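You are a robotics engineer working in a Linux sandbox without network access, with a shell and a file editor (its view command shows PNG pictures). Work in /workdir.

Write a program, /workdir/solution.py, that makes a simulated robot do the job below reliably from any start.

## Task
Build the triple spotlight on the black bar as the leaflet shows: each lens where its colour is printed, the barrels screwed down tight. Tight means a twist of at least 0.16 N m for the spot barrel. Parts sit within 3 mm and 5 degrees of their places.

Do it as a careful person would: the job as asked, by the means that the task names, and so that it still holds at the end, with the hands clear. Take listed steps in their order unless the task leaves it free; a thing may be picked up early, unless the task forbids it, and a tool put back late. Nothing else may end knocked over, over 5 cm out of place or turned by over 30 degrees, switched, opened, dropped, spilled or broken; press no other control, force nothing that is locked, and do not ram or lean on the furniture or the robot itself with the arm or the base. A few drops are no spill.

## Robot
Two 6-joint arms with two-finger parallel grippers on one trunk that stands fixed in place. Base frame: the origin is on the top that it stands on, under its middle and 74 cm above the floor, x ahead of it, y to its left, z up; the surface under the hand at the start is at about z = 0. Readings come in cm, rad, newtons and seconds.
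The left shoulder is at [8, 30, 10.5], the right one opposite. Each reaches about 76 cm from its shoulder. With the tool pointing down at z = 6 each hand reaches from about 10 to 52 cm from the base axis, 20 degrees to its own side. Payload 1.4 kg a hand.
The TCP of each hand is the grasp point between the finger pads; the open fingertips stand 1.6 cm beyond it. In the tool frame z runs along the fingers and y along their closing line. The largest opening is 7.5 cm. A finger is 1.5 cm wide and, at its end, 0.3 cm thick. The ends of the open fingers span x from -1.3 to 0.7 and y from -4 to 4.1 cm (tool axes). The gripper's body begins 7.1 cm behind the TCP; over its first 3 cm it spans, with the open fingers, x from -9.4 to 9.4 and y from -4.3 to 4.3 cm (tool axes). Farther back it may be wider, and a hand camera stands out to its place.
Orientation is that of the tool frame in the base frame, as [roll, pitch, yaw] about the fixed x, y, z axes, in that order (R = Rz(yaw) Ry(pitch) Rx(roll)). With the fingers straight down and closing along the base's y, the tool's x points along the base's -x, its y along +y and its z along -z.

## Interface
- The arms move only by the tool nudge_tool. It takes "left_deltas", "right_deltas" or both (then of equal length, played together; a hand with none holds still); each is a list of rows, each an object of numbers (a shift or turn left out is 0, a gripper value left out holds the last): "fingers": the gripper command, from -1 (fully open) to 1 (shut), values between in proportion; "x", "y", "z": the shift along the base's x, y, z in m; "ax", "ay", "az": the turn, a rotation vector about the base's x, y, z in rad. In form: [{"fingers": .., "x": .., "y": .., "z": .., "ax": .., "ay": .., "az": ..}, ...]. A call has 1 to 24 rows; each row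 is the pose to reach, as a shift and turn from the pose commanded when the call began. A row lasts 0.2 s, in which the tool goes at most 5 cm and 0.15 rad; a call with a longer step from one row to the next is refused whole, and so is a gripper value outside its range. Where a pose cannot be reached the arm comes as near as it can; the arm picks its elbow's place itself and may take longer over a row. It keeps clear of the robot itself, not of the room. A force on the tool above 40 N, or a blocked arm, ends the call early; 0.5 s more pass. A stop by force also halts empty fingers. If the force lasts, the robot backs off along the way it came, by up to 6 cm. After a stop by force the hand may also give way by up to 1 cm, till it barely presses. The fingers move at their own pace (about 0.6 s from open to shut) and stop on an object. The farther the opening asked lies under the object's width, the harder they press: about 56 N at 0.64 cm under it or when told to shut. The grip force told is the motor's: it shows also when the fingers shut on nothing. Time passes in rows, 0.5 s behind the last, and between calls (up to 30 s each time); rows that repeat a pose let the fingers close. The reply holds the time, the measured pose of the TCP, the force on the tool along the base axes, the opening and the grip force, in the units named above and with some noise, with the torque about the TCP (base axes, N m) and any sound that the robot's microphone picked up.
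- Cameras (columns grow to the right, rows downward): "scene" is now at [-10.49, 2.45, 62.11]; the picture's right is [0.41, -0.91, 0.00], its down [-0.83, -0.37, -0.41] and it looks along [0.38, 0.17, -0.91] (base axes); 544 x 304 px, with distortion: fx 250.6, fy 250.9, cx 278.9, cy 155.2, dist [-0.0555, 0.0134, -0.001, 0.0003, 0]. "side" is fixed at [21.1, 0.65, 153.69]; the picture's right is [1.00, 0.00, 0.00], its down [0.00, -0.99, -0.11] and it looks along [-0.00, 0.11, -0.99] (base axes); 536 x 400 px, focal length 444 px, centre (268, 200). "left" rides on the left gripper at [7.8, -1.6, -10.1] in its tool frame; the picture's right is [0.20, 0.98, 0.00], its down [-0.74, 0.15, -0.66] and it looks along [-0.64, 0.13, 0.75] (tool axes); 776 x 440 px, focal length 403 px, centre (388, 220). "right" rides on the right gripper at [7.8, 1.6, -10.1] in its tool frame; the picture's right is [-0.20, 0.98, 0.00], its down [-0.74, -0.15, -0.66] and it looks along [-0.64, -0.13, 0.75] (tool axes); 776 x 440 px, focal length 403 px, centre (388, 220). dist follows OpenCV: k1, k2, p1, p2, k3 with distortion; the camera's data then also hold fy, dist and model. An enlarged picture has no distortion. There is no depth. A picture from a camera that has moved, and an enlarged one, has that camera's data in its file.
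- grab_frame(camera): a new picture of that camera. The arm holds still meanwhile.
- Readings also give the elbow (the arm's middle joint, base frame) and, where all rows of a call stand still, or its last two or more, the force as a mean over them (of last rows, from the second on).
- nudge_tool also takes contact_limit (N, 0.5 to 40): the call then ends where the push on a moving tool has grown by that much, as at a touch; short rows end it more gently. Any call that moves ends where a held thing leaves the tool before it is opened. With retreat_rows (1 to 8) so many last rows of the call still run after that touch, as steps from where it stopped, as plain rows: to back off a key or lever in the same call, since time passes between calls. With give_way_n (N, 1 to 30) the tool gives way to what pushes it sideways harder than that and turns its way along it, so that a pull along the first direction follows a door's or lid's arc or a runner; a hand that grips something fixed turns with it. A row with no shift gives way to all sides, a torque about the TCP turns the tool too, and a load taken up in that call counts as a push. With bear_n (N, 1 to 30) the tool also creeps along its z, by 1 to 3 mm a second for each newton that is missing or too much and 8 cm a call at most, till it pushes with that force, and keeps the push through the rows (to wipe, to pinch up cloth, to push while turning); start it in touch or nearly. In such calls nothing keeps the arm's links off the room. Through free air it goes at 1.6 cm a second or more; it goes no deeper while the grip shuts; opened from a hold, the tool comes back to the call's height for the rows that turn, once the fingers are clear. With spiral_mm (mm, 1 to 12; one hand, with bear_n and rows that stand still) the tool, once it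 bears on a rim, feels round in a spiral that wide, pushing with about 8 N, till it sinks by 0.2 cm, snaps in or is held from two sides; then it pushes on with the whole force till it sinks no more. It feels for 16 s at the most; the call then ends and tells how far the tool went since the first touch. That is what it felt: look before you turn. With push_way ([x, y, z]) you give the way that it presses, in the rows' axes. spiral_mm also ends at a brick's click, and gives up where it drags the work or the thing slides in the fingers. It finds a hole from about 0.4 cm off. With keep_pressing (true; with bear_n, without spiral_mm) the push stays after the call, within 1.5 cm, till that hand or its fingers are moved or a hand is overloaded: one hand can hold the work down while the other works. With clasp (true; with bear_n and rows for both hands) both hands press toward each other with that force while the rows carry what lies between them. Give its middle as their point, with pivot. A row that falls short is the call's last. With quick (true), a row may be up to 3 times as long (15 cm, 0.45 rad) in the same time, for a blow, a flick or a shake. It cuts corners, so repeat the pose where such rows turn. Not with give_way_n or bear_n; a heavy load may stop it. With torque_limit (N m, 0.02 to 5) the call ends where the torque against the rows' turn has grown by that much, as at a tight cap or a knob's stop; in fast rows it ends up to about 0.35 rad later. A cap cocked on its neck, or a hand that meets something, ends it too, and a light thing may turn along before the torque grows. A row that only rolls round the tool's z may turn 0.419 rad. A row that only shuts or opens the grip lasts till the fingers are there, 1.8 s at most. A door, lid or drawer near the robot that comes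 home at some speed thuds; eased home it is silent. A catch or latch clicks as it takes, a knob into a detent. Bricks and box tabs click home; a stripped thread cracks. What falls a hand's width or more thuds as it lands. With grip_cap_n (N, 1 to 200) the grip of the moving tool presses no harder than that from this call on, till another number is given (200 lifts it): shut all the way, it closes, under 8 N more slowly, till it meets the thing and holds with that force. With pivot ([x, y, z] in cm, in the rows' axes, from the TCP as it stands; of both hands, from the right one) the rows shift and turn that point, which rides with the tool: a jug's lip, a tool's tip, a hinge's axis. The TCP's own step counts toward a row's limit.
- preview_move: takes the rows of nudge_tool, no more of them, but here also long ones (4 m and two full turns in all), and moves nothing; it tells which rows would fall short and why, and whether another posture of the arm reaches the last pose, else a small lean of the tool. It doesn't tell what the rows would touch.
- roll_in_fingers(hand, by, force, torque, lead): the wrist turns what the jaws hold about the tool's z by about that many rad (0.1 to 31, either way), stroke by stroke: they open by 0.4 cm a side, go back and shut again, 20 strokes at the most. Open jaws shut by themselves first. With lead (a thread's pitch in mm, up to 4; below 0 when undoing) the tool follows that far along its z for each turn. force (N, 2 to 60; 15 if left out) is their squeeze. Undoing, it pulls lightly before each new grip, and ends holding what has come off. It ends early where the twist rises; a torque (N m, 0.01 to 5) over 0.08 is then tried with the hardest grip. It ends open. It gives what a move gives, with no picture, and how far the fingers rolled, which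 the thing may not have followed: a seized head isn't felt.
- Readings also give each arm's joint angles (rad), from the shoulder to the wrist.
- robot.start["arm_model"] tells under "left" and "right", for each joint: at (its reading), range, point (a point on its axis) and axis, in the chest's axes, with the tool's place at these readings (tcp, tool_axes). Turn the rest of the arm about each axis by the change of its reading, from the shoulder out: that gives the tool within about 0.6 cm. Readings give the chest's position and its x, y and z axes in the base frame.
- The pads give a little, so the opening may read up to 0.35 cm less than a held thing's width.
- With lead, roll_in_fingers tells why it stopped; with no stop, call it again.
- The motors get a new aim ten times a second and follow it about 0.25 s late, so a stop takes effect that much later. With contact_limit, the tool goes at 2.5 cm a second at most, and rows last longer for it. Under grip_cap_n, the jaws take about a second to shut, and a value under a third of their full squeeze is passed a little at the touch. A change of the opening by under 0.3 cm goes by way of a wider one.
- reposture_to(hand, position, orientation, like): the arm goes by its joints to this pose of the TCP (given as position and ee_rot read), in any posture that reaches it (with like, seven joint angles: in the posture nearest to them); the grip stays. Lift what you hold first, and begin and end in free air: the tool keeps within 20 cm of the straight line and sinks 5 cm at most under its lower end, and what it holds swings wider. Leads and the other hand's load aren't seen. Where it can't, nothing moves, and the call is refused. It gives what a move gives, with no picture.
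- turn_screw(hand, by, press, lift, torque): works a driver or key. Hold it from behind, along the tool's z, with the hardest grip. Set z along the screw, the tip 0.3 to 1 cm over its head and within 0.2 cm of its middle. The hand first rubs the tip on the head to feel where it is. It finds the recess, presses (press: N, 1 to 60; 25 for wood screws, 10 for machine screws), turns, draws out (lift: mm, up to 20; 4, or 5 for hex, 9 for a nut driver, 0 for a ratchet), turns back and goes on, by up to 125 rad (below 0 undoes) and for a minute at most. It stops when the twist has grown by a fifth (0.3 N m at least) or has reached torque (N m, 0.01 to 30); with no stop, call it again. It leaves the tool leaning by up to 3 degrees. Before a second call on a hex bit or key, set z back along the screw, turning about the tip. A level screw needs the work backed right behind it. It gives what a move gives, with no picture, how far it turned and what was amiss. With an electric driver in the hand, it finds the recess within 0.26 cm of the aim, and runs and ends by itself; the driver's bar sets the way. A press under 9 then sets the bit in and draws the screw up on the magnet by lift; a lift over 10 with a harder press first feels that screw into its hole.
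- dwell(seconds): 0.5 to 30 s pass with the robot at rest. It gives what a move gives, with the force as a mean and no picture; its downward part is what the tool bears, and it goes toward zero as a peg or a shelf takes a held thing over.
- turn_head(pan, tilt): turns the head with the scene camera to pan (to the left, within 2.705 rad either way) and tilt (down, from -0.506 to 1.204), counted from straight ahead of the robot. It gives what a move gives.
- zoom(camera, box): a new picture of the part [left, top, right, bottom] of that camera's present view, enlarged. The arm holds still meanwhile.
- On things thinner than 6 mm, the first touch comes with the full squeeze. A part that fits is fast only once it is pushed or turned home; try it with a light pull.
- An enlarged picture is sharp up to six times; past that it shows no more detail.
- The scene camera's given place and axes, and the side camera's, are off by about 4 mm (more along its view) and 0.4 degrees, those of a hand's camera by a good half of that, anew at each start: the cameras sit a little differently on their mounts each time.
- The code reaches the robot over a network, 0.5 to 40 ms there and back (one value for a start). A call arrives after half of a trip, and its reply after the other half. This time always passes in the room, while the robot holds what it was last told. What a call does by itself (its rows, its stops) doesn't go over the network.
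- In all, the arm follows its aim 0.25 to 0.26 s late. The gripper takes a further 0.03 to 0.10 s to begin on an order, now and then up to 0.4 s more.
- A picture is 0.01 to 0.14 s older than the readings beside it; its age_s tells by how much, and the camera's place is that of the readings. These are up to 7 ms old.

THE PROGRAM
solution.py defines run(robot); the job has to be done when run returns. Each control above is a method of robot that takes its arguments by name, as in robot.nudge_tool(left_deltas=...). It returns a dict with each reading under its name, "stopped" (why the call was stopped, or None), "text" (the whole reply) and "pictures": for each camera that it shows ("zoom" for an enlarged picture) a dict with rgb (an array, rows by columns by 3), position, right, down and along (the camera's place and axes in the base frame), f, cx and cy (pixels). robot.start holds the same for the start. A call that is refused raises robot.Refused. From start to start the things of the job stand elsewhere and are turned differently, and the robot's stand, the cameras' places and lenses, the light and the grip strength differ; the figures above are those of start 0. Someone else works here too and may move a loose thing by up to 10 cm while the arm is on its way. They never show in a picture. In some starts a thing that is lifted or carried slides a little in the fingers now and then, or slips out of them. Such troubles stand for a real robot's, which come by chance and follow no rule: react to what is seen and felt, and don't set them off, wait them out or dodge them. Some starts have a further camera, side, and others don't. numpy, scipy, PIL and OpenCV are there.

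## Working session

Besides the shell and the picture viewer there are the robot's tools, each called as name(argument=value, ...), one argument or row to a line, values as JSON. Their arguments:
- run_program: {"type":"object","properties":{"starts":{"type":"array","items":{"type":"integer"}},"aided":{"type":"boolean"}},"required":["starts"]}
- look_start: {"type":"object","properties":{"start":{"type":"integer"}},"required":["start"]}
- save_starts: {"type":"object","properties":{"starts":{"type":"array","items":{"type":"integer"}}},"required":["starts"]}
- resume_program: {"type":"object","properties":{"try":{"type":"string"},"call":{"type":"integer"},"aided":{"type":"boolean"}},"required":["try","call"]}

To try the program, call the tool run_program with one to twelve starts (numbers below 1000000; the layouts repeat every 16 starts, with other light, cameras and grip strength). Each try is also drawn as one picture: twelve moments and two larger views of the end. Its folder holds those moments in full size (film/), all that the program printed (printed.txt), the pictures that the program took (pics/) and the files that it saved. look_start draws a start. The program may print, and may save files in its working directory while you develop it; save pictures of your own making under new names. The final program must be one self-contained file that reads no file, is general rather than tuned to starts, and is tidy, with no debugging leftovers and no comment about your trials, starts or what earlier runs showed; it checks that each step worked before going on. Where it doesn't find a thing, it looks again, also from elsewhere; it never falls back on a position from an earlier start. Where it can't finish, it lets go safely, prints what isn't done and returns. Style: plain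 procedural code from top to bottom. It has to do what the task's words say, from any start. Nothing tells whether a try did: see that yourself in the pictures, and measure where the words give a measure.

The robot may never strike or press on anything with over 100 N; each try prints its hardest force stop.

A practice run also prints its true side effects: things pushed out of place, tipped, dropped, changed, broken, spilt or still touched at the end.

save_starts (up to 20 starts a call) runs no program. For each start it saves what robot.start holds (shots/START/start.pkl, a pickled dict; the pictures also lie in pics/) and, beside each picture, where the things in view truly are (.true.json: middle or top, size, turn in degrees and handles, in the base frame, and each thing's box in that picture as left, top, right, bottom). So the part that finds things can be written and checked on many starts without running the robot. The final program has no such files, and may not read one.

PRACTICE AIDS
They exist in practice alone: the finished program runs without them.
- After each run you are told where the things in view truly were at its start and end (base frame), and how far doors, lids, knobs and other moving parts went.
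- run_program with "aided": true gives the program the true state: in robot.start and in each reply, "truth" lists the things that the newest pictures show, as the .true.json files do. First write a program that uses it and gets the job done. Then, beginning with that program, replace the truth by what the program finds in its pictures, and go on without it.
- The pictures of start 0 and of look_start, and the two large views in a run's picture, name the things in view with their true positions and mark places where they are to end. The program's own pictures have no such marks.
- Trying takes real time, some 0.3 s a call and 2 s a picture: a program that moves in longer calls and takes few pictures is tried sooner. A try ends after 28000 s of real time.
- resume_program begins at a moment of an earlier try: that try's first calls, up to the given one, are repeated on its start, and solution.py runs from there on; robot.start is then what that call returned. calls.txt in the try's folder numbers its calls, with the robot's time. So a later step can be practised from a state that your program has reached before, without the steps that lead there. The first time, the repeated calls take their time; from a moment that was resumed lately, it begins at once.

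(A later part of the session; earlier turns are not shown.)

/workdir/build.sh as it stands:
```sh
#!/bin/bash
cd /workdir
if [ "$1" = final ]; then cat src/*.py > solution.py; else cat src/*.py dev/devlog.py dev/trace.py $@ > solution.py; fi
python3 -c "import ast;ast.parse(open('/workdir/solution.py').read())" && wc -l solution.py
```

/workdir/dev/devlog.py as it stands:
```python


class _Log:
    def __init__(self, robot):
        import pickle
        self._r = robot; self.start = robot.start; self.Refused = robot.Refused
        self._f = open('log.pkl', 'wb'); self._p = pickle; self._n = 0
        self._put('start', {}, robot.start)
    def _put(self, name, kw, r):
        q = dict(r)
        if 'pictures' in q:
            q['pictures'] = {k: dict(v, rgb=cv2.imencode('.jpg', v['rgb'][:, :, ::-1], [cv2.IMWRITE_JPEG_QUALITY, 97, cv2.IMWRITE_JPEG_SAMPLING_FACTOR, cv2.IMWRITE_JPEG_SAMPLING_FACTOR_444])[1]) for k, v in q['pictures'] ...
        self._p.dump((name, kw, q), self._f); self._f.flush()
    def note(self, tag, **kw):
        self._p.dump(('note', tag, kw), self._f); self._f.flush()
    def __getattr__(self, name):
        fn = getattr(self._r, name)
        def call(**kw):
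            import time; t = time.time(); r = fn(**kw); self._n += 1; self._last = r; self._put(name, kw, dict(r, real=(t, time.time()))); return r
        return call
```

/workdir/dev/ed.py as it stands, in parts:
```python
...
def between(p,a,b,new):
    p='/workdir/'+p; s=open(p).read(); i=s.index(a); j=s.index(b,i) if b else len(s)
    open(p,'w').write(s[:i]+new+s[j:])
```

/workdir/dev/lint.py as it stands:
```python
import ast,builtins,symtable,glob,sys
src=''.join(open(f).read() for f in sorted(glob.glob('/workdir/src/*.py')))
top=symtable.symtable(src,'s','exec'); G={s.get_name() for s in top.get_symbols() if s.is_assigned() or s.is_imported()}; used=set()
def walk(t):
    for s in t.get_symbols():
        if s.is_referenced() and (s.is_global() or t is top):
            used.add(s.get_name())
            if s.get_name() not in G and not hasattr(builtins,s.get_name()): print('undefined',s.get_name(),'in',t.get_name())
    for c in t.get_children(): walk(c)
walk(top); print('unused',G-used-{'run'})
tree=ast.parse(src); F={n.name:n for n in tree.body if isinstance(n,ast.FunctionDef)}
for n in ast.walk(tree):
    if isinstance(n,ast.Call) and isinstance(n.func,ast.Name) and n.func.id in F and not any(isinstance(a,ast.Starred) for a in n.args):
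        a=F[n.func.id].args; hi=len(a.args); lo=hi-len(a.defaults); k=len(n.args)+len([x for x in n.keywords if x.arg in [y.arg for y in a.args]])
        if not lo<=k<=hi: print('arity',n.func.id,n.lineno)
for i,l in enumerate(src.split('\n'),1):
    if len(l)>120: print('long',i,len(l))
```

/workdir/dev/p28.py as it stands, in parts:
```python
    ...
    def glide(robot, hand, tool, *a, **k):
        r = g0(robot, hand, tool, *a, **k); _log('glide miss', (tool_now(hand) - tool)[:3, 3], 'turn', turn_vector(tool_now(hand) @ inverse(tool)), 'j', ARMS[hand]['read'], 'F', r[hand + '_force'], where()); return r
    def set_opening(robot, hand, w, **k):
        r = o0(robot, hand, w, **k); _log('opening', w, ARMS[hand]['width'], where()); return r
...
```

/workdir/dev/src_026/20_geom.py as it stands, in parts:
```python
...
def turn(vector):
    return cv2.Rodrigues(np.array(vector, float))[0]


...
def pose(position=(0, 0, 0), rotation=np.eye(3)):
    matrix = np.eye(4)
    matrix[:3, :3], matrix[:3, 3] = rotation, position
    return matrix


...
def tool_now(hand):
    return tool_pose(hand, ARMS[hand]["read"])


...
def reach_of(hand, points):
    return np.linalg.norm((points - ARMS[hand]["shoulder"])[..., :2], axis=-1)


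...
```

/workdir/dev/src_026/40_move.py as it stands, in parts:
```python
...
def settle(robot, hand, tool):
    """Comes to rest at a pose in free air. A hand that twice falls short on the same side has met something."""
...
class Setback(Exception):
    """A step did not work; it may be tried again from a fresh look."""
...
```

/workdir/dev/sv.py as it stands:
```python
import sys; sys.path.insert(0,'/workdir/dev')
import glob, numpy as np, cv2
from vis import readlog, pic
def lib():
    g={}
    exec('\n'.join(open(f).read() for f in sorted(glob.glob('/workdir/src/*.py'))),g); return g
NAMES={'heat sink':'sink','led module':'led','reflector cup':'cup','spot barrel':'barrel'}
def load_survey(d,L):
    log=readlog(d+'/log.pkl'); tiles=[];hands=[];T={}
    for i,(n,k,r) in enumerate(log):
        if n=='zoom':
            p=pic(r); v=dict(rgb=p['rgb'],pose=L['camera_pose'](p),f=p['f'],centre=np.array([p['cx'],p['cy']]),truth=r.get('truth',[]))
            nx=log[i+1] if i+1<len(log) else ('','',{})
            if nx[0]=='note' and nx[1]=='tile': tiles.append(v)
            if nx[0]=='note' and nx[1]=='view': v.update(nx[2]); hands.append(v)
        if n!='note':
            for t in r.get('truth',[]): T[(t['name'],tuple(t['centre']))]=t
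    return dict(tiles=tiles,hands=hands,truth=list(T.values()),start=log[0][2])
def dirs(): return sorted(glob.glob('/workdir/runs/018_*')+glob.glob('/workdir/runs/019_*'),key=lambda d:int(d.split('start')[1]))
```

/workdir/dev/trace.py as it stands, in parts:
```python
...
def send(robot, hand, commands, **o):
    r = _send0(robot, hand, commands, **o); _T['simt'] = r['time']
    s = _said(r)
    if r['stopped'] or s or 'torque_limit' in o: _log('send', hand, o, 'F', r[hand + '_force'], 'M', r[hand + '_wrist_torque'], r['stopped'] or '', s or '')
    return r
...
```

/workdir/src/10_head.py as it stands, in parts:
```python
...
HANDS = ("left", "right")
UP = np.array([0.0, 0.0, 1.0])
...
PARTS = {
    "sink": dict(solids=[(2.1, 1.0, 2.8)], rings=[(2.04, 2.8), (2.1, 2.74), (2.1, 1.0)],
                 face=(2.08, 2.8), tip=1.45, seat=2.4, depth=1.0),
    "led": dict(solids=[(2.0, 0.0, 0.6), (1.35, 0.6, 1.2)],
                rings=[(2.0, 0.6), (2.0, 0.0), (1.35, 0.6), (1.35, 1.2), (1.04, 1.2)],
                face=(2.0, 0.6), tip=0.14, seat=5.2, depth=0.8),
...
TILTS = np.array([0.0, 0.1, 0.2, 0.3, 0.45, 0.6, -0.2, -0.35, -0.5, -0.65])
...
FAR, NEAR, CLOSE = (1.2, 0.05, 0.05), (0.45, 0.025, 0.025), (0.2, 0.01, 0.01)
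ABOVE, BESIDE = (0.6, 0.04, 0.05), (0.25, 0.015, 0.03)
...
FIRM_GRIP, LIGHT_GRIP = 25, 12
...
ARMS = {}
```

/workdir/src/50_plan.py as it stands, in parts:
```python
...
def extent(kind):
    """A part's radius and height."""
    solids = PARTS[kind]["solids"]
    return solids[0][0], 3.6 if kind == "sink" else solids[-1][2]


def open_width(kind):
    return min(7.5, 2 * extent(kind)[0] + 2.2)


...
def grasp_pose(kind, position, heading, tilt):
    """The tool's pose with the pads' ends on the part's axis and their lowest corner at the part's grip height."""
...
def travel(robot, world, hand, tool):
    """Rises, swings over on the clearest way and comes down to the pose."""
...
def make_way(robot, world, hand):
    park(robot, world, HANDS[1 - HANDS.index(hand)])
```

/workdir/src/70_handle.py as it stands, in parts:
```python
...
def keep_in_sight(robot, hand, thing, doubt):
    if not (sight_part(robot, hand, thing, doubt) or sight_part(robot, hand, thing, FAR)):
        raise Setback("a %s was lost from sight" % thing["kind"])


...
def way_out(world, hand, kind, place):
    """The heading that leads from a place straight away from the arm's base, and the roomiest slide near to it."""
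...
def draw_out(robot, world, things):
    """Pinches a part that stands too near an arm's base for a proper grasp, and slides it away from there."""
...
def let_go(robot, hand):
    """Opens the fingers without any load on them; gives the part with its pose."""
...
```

```bash
cd /workdir/dev; python3 - <<'E'
from ed import *
between('src/70_handle.py','def draw_out(','def let_go(','''def draw_out(robot, world, things):
    """Pinches a part that stands too near an arm's base for a proper grasp, and slides it away from there."""
    thing, hand = min(itertools.product(things, HANDS), key=lambda pair: reach_of(pair[1], pair[0]["pose"][:3, 3]))
    arm, kind, place = ARMS[hand], thing["kind"], thing.get("mapped", thing["pose"])[:3, 3]
    if reach_of(hand, place) > 16:
        raise Setback("no %s can be taken to the bar" % kind)
    (heading, slide), low = way_out(world, hand, kind, place), -0.3 * PARTS[kind]["tip"]

    def beside(gap, height):
        return grasp_pose(kind, thing["pose"][:3, 3] + turn([0, 0, heading]) @ [gap, 0, height], heading, TILTS.min())

    make_way(robot, world, hand)
    arm["fingers"] = 1 - open_width(kind) / 3.75
    travel(robot, world, hand, beside(4.0, 4.0))
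    for gap, height, doubt in ((4.0, 3.0, FAR), (3.5, 0.8, ABOVE), (3.5, low + 0.1, BESIDE)):
        settle(robot, hand, beside(gap, height))
        keep_in_sight(robot, hand, thing, doubt)
    way_back = arm["command"]
    glide(robot, hand, beside(0.3, low), 0.5)
    keep_in_sight(robot, hand, thing, BESIDE)
    pinch = tool_now(hand)
    if np.linalg.norm((pinch - beside(0.0, low))[:3, 3]) < 1.1:
        set_opening(robot, hand, 0.0, grip_cap_n=LIGHT_GRIP)
    send(robot, hand, [way_back] * 3)
    if not 1.0 < arm["width"] / extent(kind)[0] < 2.2:
        raise Setback("the fingers missed a %s" % kind)
    glide(robot, hand, pose(slide + 0.2 * UP) @ pinch, 0.5)
    set_opening(robot, hand, open_width(kind))
    thing["pose"] = pose(slide) @ thing["pose"]
    keep_in_sight(robot, hand, thing, FAR)


''')
E
cd ..; ./build.sh dev/p28.py; awk 'length>120' src/*.py
```

```text
2013 solution.py
```

run_program(
  starts=[171,203,219,235,251],
  aided=true,
)

```text
start 171: the program ran to its end; ended at 157 s after 98 calls; force stops 0; side effects: none; picture: runs/032_start171/film.png
truly, at the start (base frame, cm): ceiling bar middle [22.4, -11.0, 1.7], turned -83.0 degrees; heat sink middle [35.5, -0.7, 1.8], turned 163.0 degrees; led module middle [11.0, 12.1, 0.6], turned 126.0 degrees; reflector cup middle [10.3, 4.2, 1.2], turned 125.0 degrees; amber lens middle [0.9, -19.5, 0.6], turned 1.0 degrees; heat sink middle [-4.1, 22.2, 1.8], turned -32.0 degrees; reflector cup middle [31.5, 11.9, 1.2], turned -84.0 degrees; white lens middle [25.5, -52.9, 0.6], turned 24.0 degrees; heat sink middle [26.9, 34.4, 1.8], turned -130.0 degrees; led module middle [28.5, 24.2, 0.6], turned 96.0 degrees; reflector cup middle [22.7, 17.2, 1.2], turned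 36.0 degrees; blue lens middle [36.3, -15.7, 0.6], turned 91.0 degrees; spot barrel middle [35.1, -28.3, 3.5], turned 31.0 degrees; spot barrel middle [41.6, -48.4, 3.5], turned 31.0 degrees; spot barrel middle [8.7, -44.8, 3.5], turned -135.0 degrees; supply carton middle [54.5, 39.5, 4.5], turned -93.0 degrees
truly, at the end (base frame, cm): ceiling bar middle [22.4, -11.0, 1.7], turned -83.0 degrees; heat sink middle [35.5, -0.7, 1.8], turned 163.0 degrees; led module middle [11.0, 12.1, 0.6], turned 126.0 degrees; reflector cup middle [10.3, 4.2, 1.2], turned 125.0 degrees; amber lens middle [25.4, -40.5, 0.6], turned 151.0 degrees; heat sink middle [-4.1, 22.2, 1.8], turned -32.0 degrees; led module middle [24.9, 43.4, 0.6], turned -116.0 degrees; reflector cup middle [31.5, 11.9, 1.2], turned -84.0 degrees; white lens middle [25.5, -52.9, 0.6], turned 24.0 degrees; heat sink middle [26.9, 34.4, 1.8], turned -130.0 degrees; led module middle [28.5, 24.2, 0.6], turned 96.0 degrees; reflector cup middle [22.7, 17.2, 1.2], turned 36.0 degrees; blue lens middle [36.3, -15.7, 0.6], turned 91.0 degrees; spot barrel middle [35.1, -28.3, 3.5], turned 31.0 degrees; spot barrel middle [41.6, -48.4, 3.5], turned 31.0 degrees; spot barrel middle [8.7, -44.8, 3.5], turned -135.0 degrees
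picked [[-6.6, -16.4, 3.2]]

start 203: the program ran to its end; ended at 132 s after 87 calls; force stops 0; side effects: none; picture: runs/032_start203/film.png
truly, at the start (base frame, cm): ceiling bar middle [22.4, -11.0, 1.7], turned -83.0 degrees; heat sink middle [35.5, -0.7, 1.8], turned 163.0 degrees; led module middle [11.0, 12.1, 0.6], turned 126.0 degrees; reflector cup middle [10.3, 4.2, 1.2], turned 125.0 degrees; amber lens middle [0.9, -19.5, 0.6], turned 1.0 degrees; heat sink middle [-4.1, 22.2, 1.8], turned -32.0 degrees; led module middle [24.9, 43.4, 0.6], turned -116.0 degrees; reflector cup middle [31.5, 11.9, 1.2], turned -84.0 degrees; white lens middle [25.5, -52.9, 0.6], turned 24.0 degrees; heat sink middle [26.9, 34.4, 1.8], turned -130.0 degrees; led module middle [28.5, 24.2, 0.6], turned 96.0 degrees; reflector cup middle [22.7, 17.2, 1.2], turned 36.0 degrees; blue lens middle [36.3, -15.7, 0.6], turned 91.0 degrees; spot barrel middle [35.1, -28.3, 3.5], turned 31.0 degrees; spot barrel middle [41.6, -48.4, 3.5], turned 31.0 degrees; spot barrel middle [8.7, -44.8, 3.5], turned -135.0 degrees
truly, at the end (base frame, cm): ceiling bar middle [22.4, -11.0, 1.7], turned -83.0 degrees; heat sink middle [35.5, -0.7, 1.8], turned 163.0 degrees; led module middle [11.0, 12.1, 0.6], turned 126.0 degrees; reflector cup middle [10.3, 4.2, 1.2], turned 125.0 degrees; amber lens middle [23.6, -40.7, 0.6], turned -150.0 degrees; heat sink middle [-4.1, 22.2, 1.8], turned -32.0 degrees; led module middle [24.9, 43.4, 0.6], turned -116.0 degrees; reflector cup middle [31.5, 11.9, 1.2], turned -84.0 degrees; white lens middle [25.5, -52.9, 0.6], turned 24.0 degrees; heat sink middle [26.9, 34.4, 1.8], turned -130.0 degrees; led module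 middle [28.5, 24.2, 0.6], turned 96.0 degrees; reflector cup middle [22.7, 17.2, 1.2], turned 36.0 degrees; blue lens middle [36.3, -15.7, 0.6], turned 91.0 degrees; spot barrel middle [35.1, -28.3, 3.5], turned 31.0 degrees; spot barrel middle [41.6, -48.4, 3.5], turned 31.0 degrees; spot barrel middle [8.7, -44.8, 3.5], turned -135.0 degrees
picked [[-6.7, -17.3, 3.0]]

start 219: the program ran to its end; ended at 193 s after 127 calls; force stops 0; side effects: none; picture: runs/032_start219/film.png
truly, at the start (base frame, cm): ceiling bar middle [22.4, -11.0, 1.7], turned -83.0 degrees; heat sink middle [35.5, -0.7, 1.8], turned 163.0 degrees; led module middle [11.0, 12.1, 0.6], turned 126.0 degrees; reflector cup middle [10.3, 4.2, 1.2], turned 125.0 degrees; amber lens middle [0.9, -19.5, 0.6], turned 1.0 degrees; heat sink middle [-4.1, 22.2, 1.8], turned -32.0 degrees; reflector cup middle [31.5, 11.9, 1.2], turned -84.0 degrees; white lens middle [25.5, -52.9, 0.6], turned 24.0 degrees; heat sink middle [26.9, 34.4, 1.8], turned -130.0 degrees; led module middle [28.5, 24.2, 0.6], turned 96.0 degrees; reflector cup middle [22.7, 17.2, 1.2], turned 36.0 degrees; blue lens middle [36.3, -15.7, 0.6], turned 91.0 degrees; spot barrel middle [35.1, -28.3, 3.5], turned 31.0 degrees; spot barrel middle [41.6, -48.4, 3.5], turned 31.0 degrees; spot barrel middle [8.7, -44.8, 3.5], turned -135.0 degrees; supply carton middle [54.5, 39.5, 4.5], turned -93.0 degrees
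truly, at the end (base frame, cm): ceiling bar middle [22.4, -11.0, 1.7], turned -83.0 degrees; heat sink middle [35.5, -0.7, 1.8], turned 163.0 degrees; led module middle [11.0, 12.1, 0.6], turned 126.0 degrees; reflector cup middle [10.3, 4.2, 1.2], turned 125.0 degrees; amber lens middle [31.6, -44.7, 0.6], turned 143.0 degrees; heat sink middle [-4.1, 22.2, 1.8], turned -32.0 degrees; led module middle [24.9, 43.4, 0.6], turned -116.0 degrees; reflector cup middle [31.5, 11.9, 1.2], turned -84.0 degrees; white lens middle [25.5, -52.9, 0.6], turned 24.0 degrees; heat sink middle [26.9, 34.4, 1.8], turned -130.0 degrees; led module middle [28.5, 24.2, 0.6], turned 96.0 degrees; reflector cup middle [22.7, 17.2, 1.2], turned 36.0 degrees; blue lens middle [36.3, -15.7, 0.6], turned 91.0 degrees; spot barrel middle [35.1, -28.3, 3.5], turned 31.0 degrees; spot barrel middle [41.6, -48.4, 3.5], turned 31.0 degrees; spot barrel middle [8.7, -44.8, 3.5], turned -135.0 degrees
Looking again, as a lens is no longer where it was.
picked [[-6.4, -16.6, 3.2]]

start 235: the program ran to its end; ended at 158 s after 96 calls; force stops 0; side effects: none; picture: runs/032_start235/film.png
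truly, at the start (base frame, cm): ceiling bar middle [22.4, -11.0, 1.7], turned -83.0 degrees; heat sink middle [35.5, -0.7, 1.8], turned 163.0 degrees; led module middle [11.0, 12.1, 0.6], turned 126.0 degrees; reflector cup middle [10.3, 4.2, 1.2], turned 125.0 degrees; amber lens middle [0.9, -19.5, 0.6], turned 1.0 degrees; heat sink middle [-4.1, 22.2, 1.8], turned -32.0 degrees; led module middle [24.9, 43.4, 0.6], turned -116.0 degrees; reflector cup middle [31.5, 11.9, 1.2], turned -84.0 degrees; white lens middle [25.5, -52.9, 0.6], turned 24.0 degrees; heat sink middle [26.9, 34.4, 1.8], turned -130.0 degrees; led module middle [28.5, 24.2, 0.6], turned 96.0 degrees; reflector cup middle [22.7, 17.2, 1.2], turned 36.0 degrees; blue lens middle [36.3, -15.7, 0.6], turned 91.0 degrees; spot barrel middle [35.1, -28.3, 3.5], turned 31.0 degrees; spot barrel middle [41.6, -48.4, 3.5], turned 31.0 degrees; spot barrel middle [8.7, -44.8, 3.5], turned -135.0 degrees
truly, at the end (base frame, cm): ceiling bar middle [22.4, -11.0, 1.7], turned -83.0 degrees; heat sink middle [35.5, -0.7, 1.8], turned 163.0 degrees; led module middle [11.0, 12.1, 0.6], turned 126.0 degrees; reflector cup middle [10.3, 4.2, 1.2], turned 125.0 degrees; amber lens middle [25.7, -36.2, 0.6], turned 166.0 degrees; heat sink middle [-4.1, 22.2, 1.8], turned -32.0 degrees; led module middle [24.9, 43.4, 0.6], turned -116.0 degrees; reflector cup middle [31.5, 11.9, 1.2], turned -84.0 degrees; white lens middle [25.5, -52.9, 0.6], turned 24.0 degrees; heat sink middle [26.9, 34.4, 1.8], turned -130.0 degrees; led module middle [28.5, 24.2, 0.6], turned 96.0 degrees; reflector cup middle [22.7, 17.2, 1.2], turned 36.0 degrees; blue lens middle [36.3, -15.7, 0.6], turned 91.0 degrees; spot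 barrel middle [35.1, -28.3, 3.5], turned 31.0 degrees; spot barrel middle [41.6, -48.4, 3.5], turned 31.0 degrees; spot barrel middle [8.7, -44.8, 3.5], turned -135.0 degrees
picked [[-5.8, -15.8, 2.8]]

start 251: the program ran to its end; ended at 149 s after 91 calls; force stops 0; side effects: none; picture: runs/032_start251/film.png
truly, at the start (base frame, cm): ceiling bar middle [22.4, -11.0, 1.7], turned -83.0 degrees; heat sink middle [35.5, -0.7, 1.8], turned 163.0 degrees; led module middle [11.0, 12.1, 0.6], turned 126.0 degrees; reflector cup middle [10.3, 4.2, 1.2], turned 125.0 degrees; amber lens middle [0.9, -19.5, 0.6], turned 1.0 degrees; heat sink middle [-4.1, 22.2, 1.8], turned -32.0 degrees; led module middle [24.9, 43.4, 0.6], turned -116.0 degrees; reflector cup middle [31.5, 11.9, 1.2], turned -84.0 degrees; white lens middle [25.5, -52.9, 0.6], turned 24.0 degrees; heat sink middle [26.9, 34.4, 1.8], turned -130.0 degrees; led module middle [28.5, 24.2, 0.6], turned 96.0 degrees; reflector cup middle [22.7, 17.2, 1.2], turned 36.0 degrees; blue lens middle [36.3, -15.7, 0.6], turned 91.0 degrees; spot barrel middle [35.1, -28.3, 3.5], turned 31.0 degrees; spot barrel middle [41.6, -48.4, 3.5], turned 31.0 degrees; spot barrel middle [8.7, -44.8, 3.5], turned -135.0 degrees
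truly, at the end (base frame, cm): ceiling bar middle [22.4, -11.0, 1.7], turned -83.0 degrees; heat sink middle [35.5, -0.7, 1.8], turned 163.0 degrees; led module middle [11.0, 12.1, 0.6], turned 126.0 degrees; reflector cup middle [10.3, 4.2, 1.2], turned 125.0 degrees; amber lens middle [25.9, -42.7, 0.6], turned 143.0 degrees; heat sink middle [-4.1, 22.2, 1.8], turned -32.0 degrees; led module middle [24.9, 43.4, 0.6], turned -116.0 degrees; reflector cup middle [31.5, 11.9, 1.2], turned -84.0 degrees; white lens middle [25.5, -52.9, 0.6], turned 24.0 degrees; heat sink middle [26.9, 34.4, 1.8], turned -130.0 degrees; led module middle [28.5, 24.2, 0.6], turned 96.0 degrees; reflector cup middle [22.7, 17.2, 1.2], turned 36.0 degrees; blue lens middle [36.3, -15.7, 0.6], turned 91.0 degrees; spot barrel middle [35.1, -28.3, 3.5], turned 31.0 degrees; spot barrel middle [41.6, -48.4, 3.5], turned 31.0 degrees; spot barrel middle [8.7, -44.8, 3.5], turned -135.0 degrees
picked [[-6.2, -16.3, 3.3]]
```

```bash
cd /workdir/runs; for s in 171 203 219 235 251; do echo == $s; sed -n '6,$p' 032_start$s/trace.txt | grep -E "approach .*lens|way_out|send|glide miss|!!|opening 0|part False" | cut -c1-230 | head -14; done
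```

```text
== 171
  39  approach right ('lens', 'amber') at [  0.8 -19.4] seat 2 spot [  6. -56.   0.] cost 16.9 tilt -0.65 head 2.49->6.41  t=22 real=63
  44   way_out (np.float64(2.389375066461939), array([-6.9 ,  2.94,  0.  ]))
  52   glide miss [-0.04  0.02  0.  ] turn [ 0. -0. -0.] j [ 2.18  0.24  2.27  1.29  0.13 -0.15] F [-2.0, 0.7, -0.1] [[0.9, -19.5, 0.6]]
  54   opening 0.0 4.27 [[0.8, -19.6, 0.6]]
  56   glide miss [-0.31  0.1  -0.11] turn [0.   0.01 0.  ] j [ 2.33  0.46  1.95  1.39  0.04 -0.04] F [2.3, -3.0, 1.2] [[-6.6, -16.4, 0.7]]
  58  approach right ('lens', 'amber') at [ -3.8 -18.2] seat 2 spot None cost 0.8 tilt 0.1 head 3.27->7.07  t=81 real=120
  75    opening 0.0 4.27 [[-6.6, -16.3, 0.6]]
  76   glide miss [ 0.04 -0.03  0.17] turn [0.01 0.01 0.  ] j [ 2.4  -0.34  2.4   1.09 -0.07 -0.88] F [0.2, 0.4, -2.8] [[-6.6, -16.4, 3.2]]
  93   glide miss [-0.02 -0.01  0.16] turn [-0.   -0.01 -0.  ] j [-0.44 -0.09  2.23  0.88  0.02 -0.05] F [0.1, 0.1, -2.3] [[25.4, -40.5, 0.6]]
== 203
  39  approach right ('lens', 'amber') at [  0.3 -19.6] seat 2 spot None cost 15.5 tilt 0 head 2.88->6.15  t=22 real=58
  43   way_out (np.float64(2.462219125385955), array([-7.1 ,  2.43,  0.  ]))
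  51   send right {} F [-2.4, 1.5, -0.9] M [-0.06, 0.0, -0.07]  ["right hand out of reach, approached as far as the arm can: row 7 (row 7: the arm would meet the robot's body; short by 0.5 cm and 0.0 rad)"]
  51   glide miss [-0.42  0.22  0.06] turn [-0.    0.   -0.01] j [ 2.23  0.24  2.28  1.28  0.15 -0.17] F [-2.4, 1.5, -0.9] [[0.9, -19.5, 0.6]]
  53   opening 0.0 4.26 [[0.9, -19.8, 0.6]]
  55   glide miss [-0.23  0.1  -0.09] turn [ 0.    0.01 -0.  ] j [ 2.38  0.44  1.97  1.38  0.06 -0.04] F [2.7, -2.7, -0.6] [[-6.5, -17.3, 0.7]]
  57  approach right ('lens', 'amber') at [ -3.6 -19.2] seat 2 spot None cost 2.5 tilt -0.2 head 2.23->3.01  t=74 real=108
  66    opening 0.0 4.26 [[-6.7, -17.4, 0.6]]
  67   glide miss [ 0.02 -0.03  0.01] turn [ 0.01  0.01 -0.  ] j [ 2.28 -0.02  2.21  1.21 -0.    0.06] F [0.4, 0.1, -2.8] [[-6.7, -17.3, 3.0]]
  82   glide miss [-0.12  0.03  0.1 ] turn [-0.  0.  0.] j [-0.49  0.13  2.04  1.16  0.02  0.02] F [-1.6, -0.3, -2.1] [[23.6, -40.7, 0.6]]
== 219
  39  approach right ('lens', 'amber') at [  1.1 -19.6] seat 2 spot None cost 21.6 tilt 0 head 2.75->6.02  t=22 real=63
  43   sight_part False [lens 0.41] change [0. 0. 0. 0. 0. 0.] bias [0. 0. 0. 0. 0. 0.]
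  43   !! approach a lens is no longer where it was []
  72  approach right ('lens', 'amber') at [  1.1 -19.6] seat 2 spot [  6. -58.   0.] cost 23.5 tilt -0.65 head 2.49->6.41  t=64 real=120
  77   way_out (np.float64(2.374330981602146), array([-6.86,  3.04,  0.  ]))
  85   glide miss [-0.12  0.12  0.  ] turn [-0.    0.   -0.01] j [ 2.18  0.27  2.26  1.3   0.13 -0.14] F [-2.2, 1.4, -0.6] [[0.9, -19.5, 0.6]]
  87   opening 0.0 4.28 [[0.7, -19.6, 0.6]]
  89   glide miss [-0.23  0.1  -0.06] turn [ 0.01  0.01 -0.  ] j [ 2.32  0.46  1.96  1.4   0.05 -0.02] F [2.1, -2.3, -0.3] [[-6.4, -16.5, 0.7]]
  91  approach right ('lens', 'amber') at [ -3.5 -18.4] seat 2 spot None cost 2.8 tilt 0.1 head 3.27->7.20  t=122 real=222
 105    opening 0.0 4.25 [[-6.4, -16.7, 0.6]]
 106   glide miss [-0.    0.    0.13] turn [0.01 0.01 0.  ] j [ 2.38 -0.36  2.41  1.1  -0.08 -0.89] F [-1.0, 1.0, -2.1] [[-6.4, -16.6, 3.2]]
 122   glide miss [-0.08  0.    0.07] turn [-0. -0. -0.] j [-0.47  0.22  1.9   0.95  0.04  0.05] F [-2.0, 0.1, -2.5] [[31.6, -44.7, 0.6]]
== 235
  39  approach right ('lens', 'amber') at [  0.7 -19.1] seat 2 spot None cost 14.6 tilt -0.5 head 2.49->2.88  t=22 real=65
  44   way_out (np.float64(2.3637538191122407), array([-6.82,  3.11,  0.  ]))
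  52   glide miss [ 0.11 -0.03  0.01] turn [0. 0. 0.] j [ 2.17  0.32  2.24  1.31  0.14 -0.14] F [-2.4, 1.7, -1.1] [[0.9, -19.5, 0.6]]
  54   opening 0.0 4.27 [[0.9, -19.4, 0.6]]
  56   glide miss [-0.11  0.1  -0.06] turn [-0.    0.01 -0.01] j [ 2.29  0.52  1.92  1.43  0.07 -0.03] F [4.4, -1.5, 0.8] [[-5.9, -15.8, 0.7]]
  58  approach right ('lens', 'amber') at [ -3.1 -17.4] seat 2 spot None cost 1.5 tilt 0.2 head 3.14->6.81  t=83 real=122
  74    opening 0.0 4.27 [[-5.9, -15.7, 0.6]]
  75   glide miss [ 0.15 -0.2  -0.15] turn [-0.01 -0.01 -0.  ] j [ 2.24 -0.38  2.44  1.06 -0.14 -0.89] F [0.6, 1.6, -1.9] [[-5.8, -15.8, 2.8]]
  91   glide miss [ 0.07 -0.05  0.22] turn [-0.01 -0.01 -0.  ] j [-0.27 -0.2   2.32  0.85  0.02 -0.02] F [0.4, 0.8, -1.4] [[25.7, -36.2, 0.6]]
== 251
  39  approach right ('lens', 'amber') at [  1.  -19.2] seat 2 spot None cost 16.6 tilt -0.5 head 2.49->2.88  t=22 real=59
  44   way_out (np.float64(2.3398731971167828), array([-6.75,  3.27,  0.  ]))
  52   glide miss [-0.21  0.24  0.1 ] turn [-0. -0. -0.] j [ 2.16  0.28  2.24  1.31  0.12 -0.13] F [-2.0, 1.6, -1.1] [[0.9, -19.5, 0.6]]
  54   opening 0.0 4.26 [[0.8, -19.5, 0.6]]
  56   glide miss [-0.16  0.08 -0.08] turn [ 0.    0.01 -0.  ] j [ 2.29  0.48  1.93  1.42  0.05 -0.02] F [3.0, -2.5, 1.0] [[-6.2, -16.1, 0.8]]
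  58  approach right ('lens', 'amber') at [ -3.3 -18.1] seat 2 spot None cost 2.2 tilt 0.1 head 3.27->7.20  t=82 real=118
  68    opening 0.0 4.23 [[-6.2, -16.3, 0.6]]
  69   glide miss [ 0.05 -0.04  0.24] turn [0.01 0.01 0.  ] j [ 2.35 -0.36  2.41  1.1  -0.08 -0.93] F [0.1, 1.4, -2.2] [[-6.2, -16.3, 3.3]]
  86   glide miss [-0.03  0.07  0.13] turn [-0.   -0.01  0.  ] j [-0.52 -0.03  2.18  0.89  0.02  0.  ] F [-0.4, 0.7, -2.8] [[25.9, -42.7, 0.6]]
```

```bash
cd /workdir; ./build.sh; python3 dev/lint.py; cd dev; timeout 570 python3 mock.py 1 16 17 18 19 20 21 22 23 24 25 26 27 28 29 30 31 > /tmp/mock1.txt 2>&1; cut -c1-220 /tmp/mock1.txt
```

```text
1979 solution.py
unused set()
arity best_of 1581
16 45s rows 3345 l0.2 l0.3 l0.9 l0.2 l0.2 l0.4 l0.1 l0.1 l0.2 l0.1 r0.3 r1.0 l1.8 r2.2 l2.9
      things 0.8 l led(39,33)t0 travel<approach<approach_
17 40s rows 3398 l0.2 l0.2 l0.9 r0.2 l0.3 l0.9 l0.1 l0.1 r0.1 r0.1 r1.0 r1.4 r0.8 r1.4 r2.7
      things 0.8 l sink(23,35)t-0.2 travel<approach<approach_
18 51s rows 3495 l0.3 l0.5 l3.6 l0.5 l0.5 l1.0 l0.5 l0.7 l1.5 r0.7 r1.9 r>3.0 l0.9 l1.4 r1.5 r2.9
      things 0.8 l sink(17,34)t-0.35 travel<approach<approach_
19 57s rows 3681 r0.1 r0.5 l1.0 r0.1 r0.5 l1.2 l1.4 l>2.0 r0.0 l>2.0 r0.0 r0.0 r0.8 r1.1 r0.8 r1.1 r1.6
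      rack 6.5 r barrel(15,-16)t0.1 travel<mount<next_step
      things 0.8 l led(25,8)t0 travel<park<make_way
20 63s rows 3722 l1.3 l>2.0 r0.0 l>2.3 r0.1 r0.1 r0.8 l1.6 r0.0 r0.1 l1.5 r0.2 r1.1 r1.6 r0.5 r1.5 r2.0
      things 0.8 l sink(35,14)t0 travel<approach<approach_
21 54s rows 3570 r0.5 l1.6 l>2.1 r0.1 r0.1 r0.4 r2.2 r0.0 l1.4 l>2.1 r0.1 r0.3 r0.5 r1.1 r1.4 r1.6 r1.7
      things 0.8 r sink(51,16)t0.3 travel<park<make_way
22 68s rows 3754 r0.1 l0.6 l1.7 r0.2 l0.9 r6.9 l0.8 l>2.1 r0.0 l>5.3 r0.2 r0.3 r0.8 r1.9 r1.0 r2.1 r2.7
      things 0.8 l led(19,-13)t0 travel<park<make_way
23 52s rows 3403 l0.3 l0.4 l1.1 l0.3 l0.4 r0.9 l0.3 l0.5 l1.5 r0.1 r0.2 r1.9 r0.5 l1.2 r1.3
      things 0.8 l sink(26,34)t0.1 travel<approach<approach_
24 54s rows 3403 l0.2 l1.4 r1.6 l0.2 l1.9 r2.4 r0.0 l0.6 r1.1 r0.0 r0.1 r0.5 r0.5 r1.3 r1.6
      things 0.8 l sink(20,19)t0.3 travel<park<make_way
25 58s rows 3585 l0.1 l0.5 r0.9 l0.0 l0.6 l2.9 l0.3 l1.0 l>4.8 r0.8 l2.3 r2.6 r3.0 l1.4 r2.5 r2.9
      things 0.8 r led(42,35)t0 travel<park<make_way
26 64s rows 3713 l0.2 l0.7 l1.3 r0.1 l3.0 l>5.9 l0.2 l0.1 r0.2 l1.0 r0.0 l0.3 r1.2 r1.1 r2.8 r2.3
      arm 0.3 l led(13,40)t-0.65 lift<pick_up
      things 0.8 l sink(53,13)t0 travel<approach<approach_
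27 69s rows 3541 l0.2 r1.1 l4.4 l0.3 r1.0 l1.6 r0.2 r0.2 r0.9 r0.1 r1.0 r23.8 r0.2 r1.5 r2.4
      arm -0.9 r lens(1,-20)t0 sink_by<close_in<<genexpr><pick_up
      body -1.2 r lens(1,-20)t0 settle<pick_up<next_step
      rack 6.8 r lens(1,-20)t0 travel<mount<next_step
      things 0.8 l sink(36,-1)t-0.2 travel<park<make_way
28 62s rows 3622 l0.1 l0.2 l>3.6 r0.2 l0.1 l0.2 r1.6 l0.1 l0.3 l1.1 r0.4 r1.0 r2.0 r0.8 l0.8 r1.4
      body 0.5 r led(10,15)t0 settle<close_in<<genexpr>
      things 0.8 l sink(30,27)t0 travel<approach<approach_
29 69s rows 3674 r0.2 r0.3 r1.7 r0.1 r0.6 l2.5 r0.0 l>2.0 r0.0 l2.2 r0.0 r0.0 r>16.2 r0.1 r0.3 r0.5 r1.4
      arm -0.4 r lens(14,-34)t-0.65 lift<pick_up
      body 0.5 r lens(14,-34)t-0.65 lift<pick_up
      things 0.8 r led(22,-12)t0 travel<approach<approach_
30 69s rows 3634 r0.2 l1.0 l>2.0 r0.0 r0.1 r0.2 r0.3 r0.6 l1.4 l>2.4 r0.0 r0.0 r0.1 r0.2 r0.7 r0.9 r1.6
      things 0.8 r led(24,9)t0 travel<approach<approach_
31 69s rows 3568 r0.2 l0.3 l1.0 l0.2 r0.9 r1.9 l0.2 l1.4 l>2.1 r0.0 r0.5 r0.9 r1.7 r0.7 r0.8 r1.7
      rack 6.5 r barrel(13,-15)t0.1 settle<pick_up<next_step
      things 0.8 l sink(29,27)t-0.2 travel<approach<approach_
```

```bash
cd /workdir; ./build.sh; rm -rf dev/src_033; cp -r src dev/src_033; cp solution.py dev/solution_033.py
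```

```text
1979 solution.py
```

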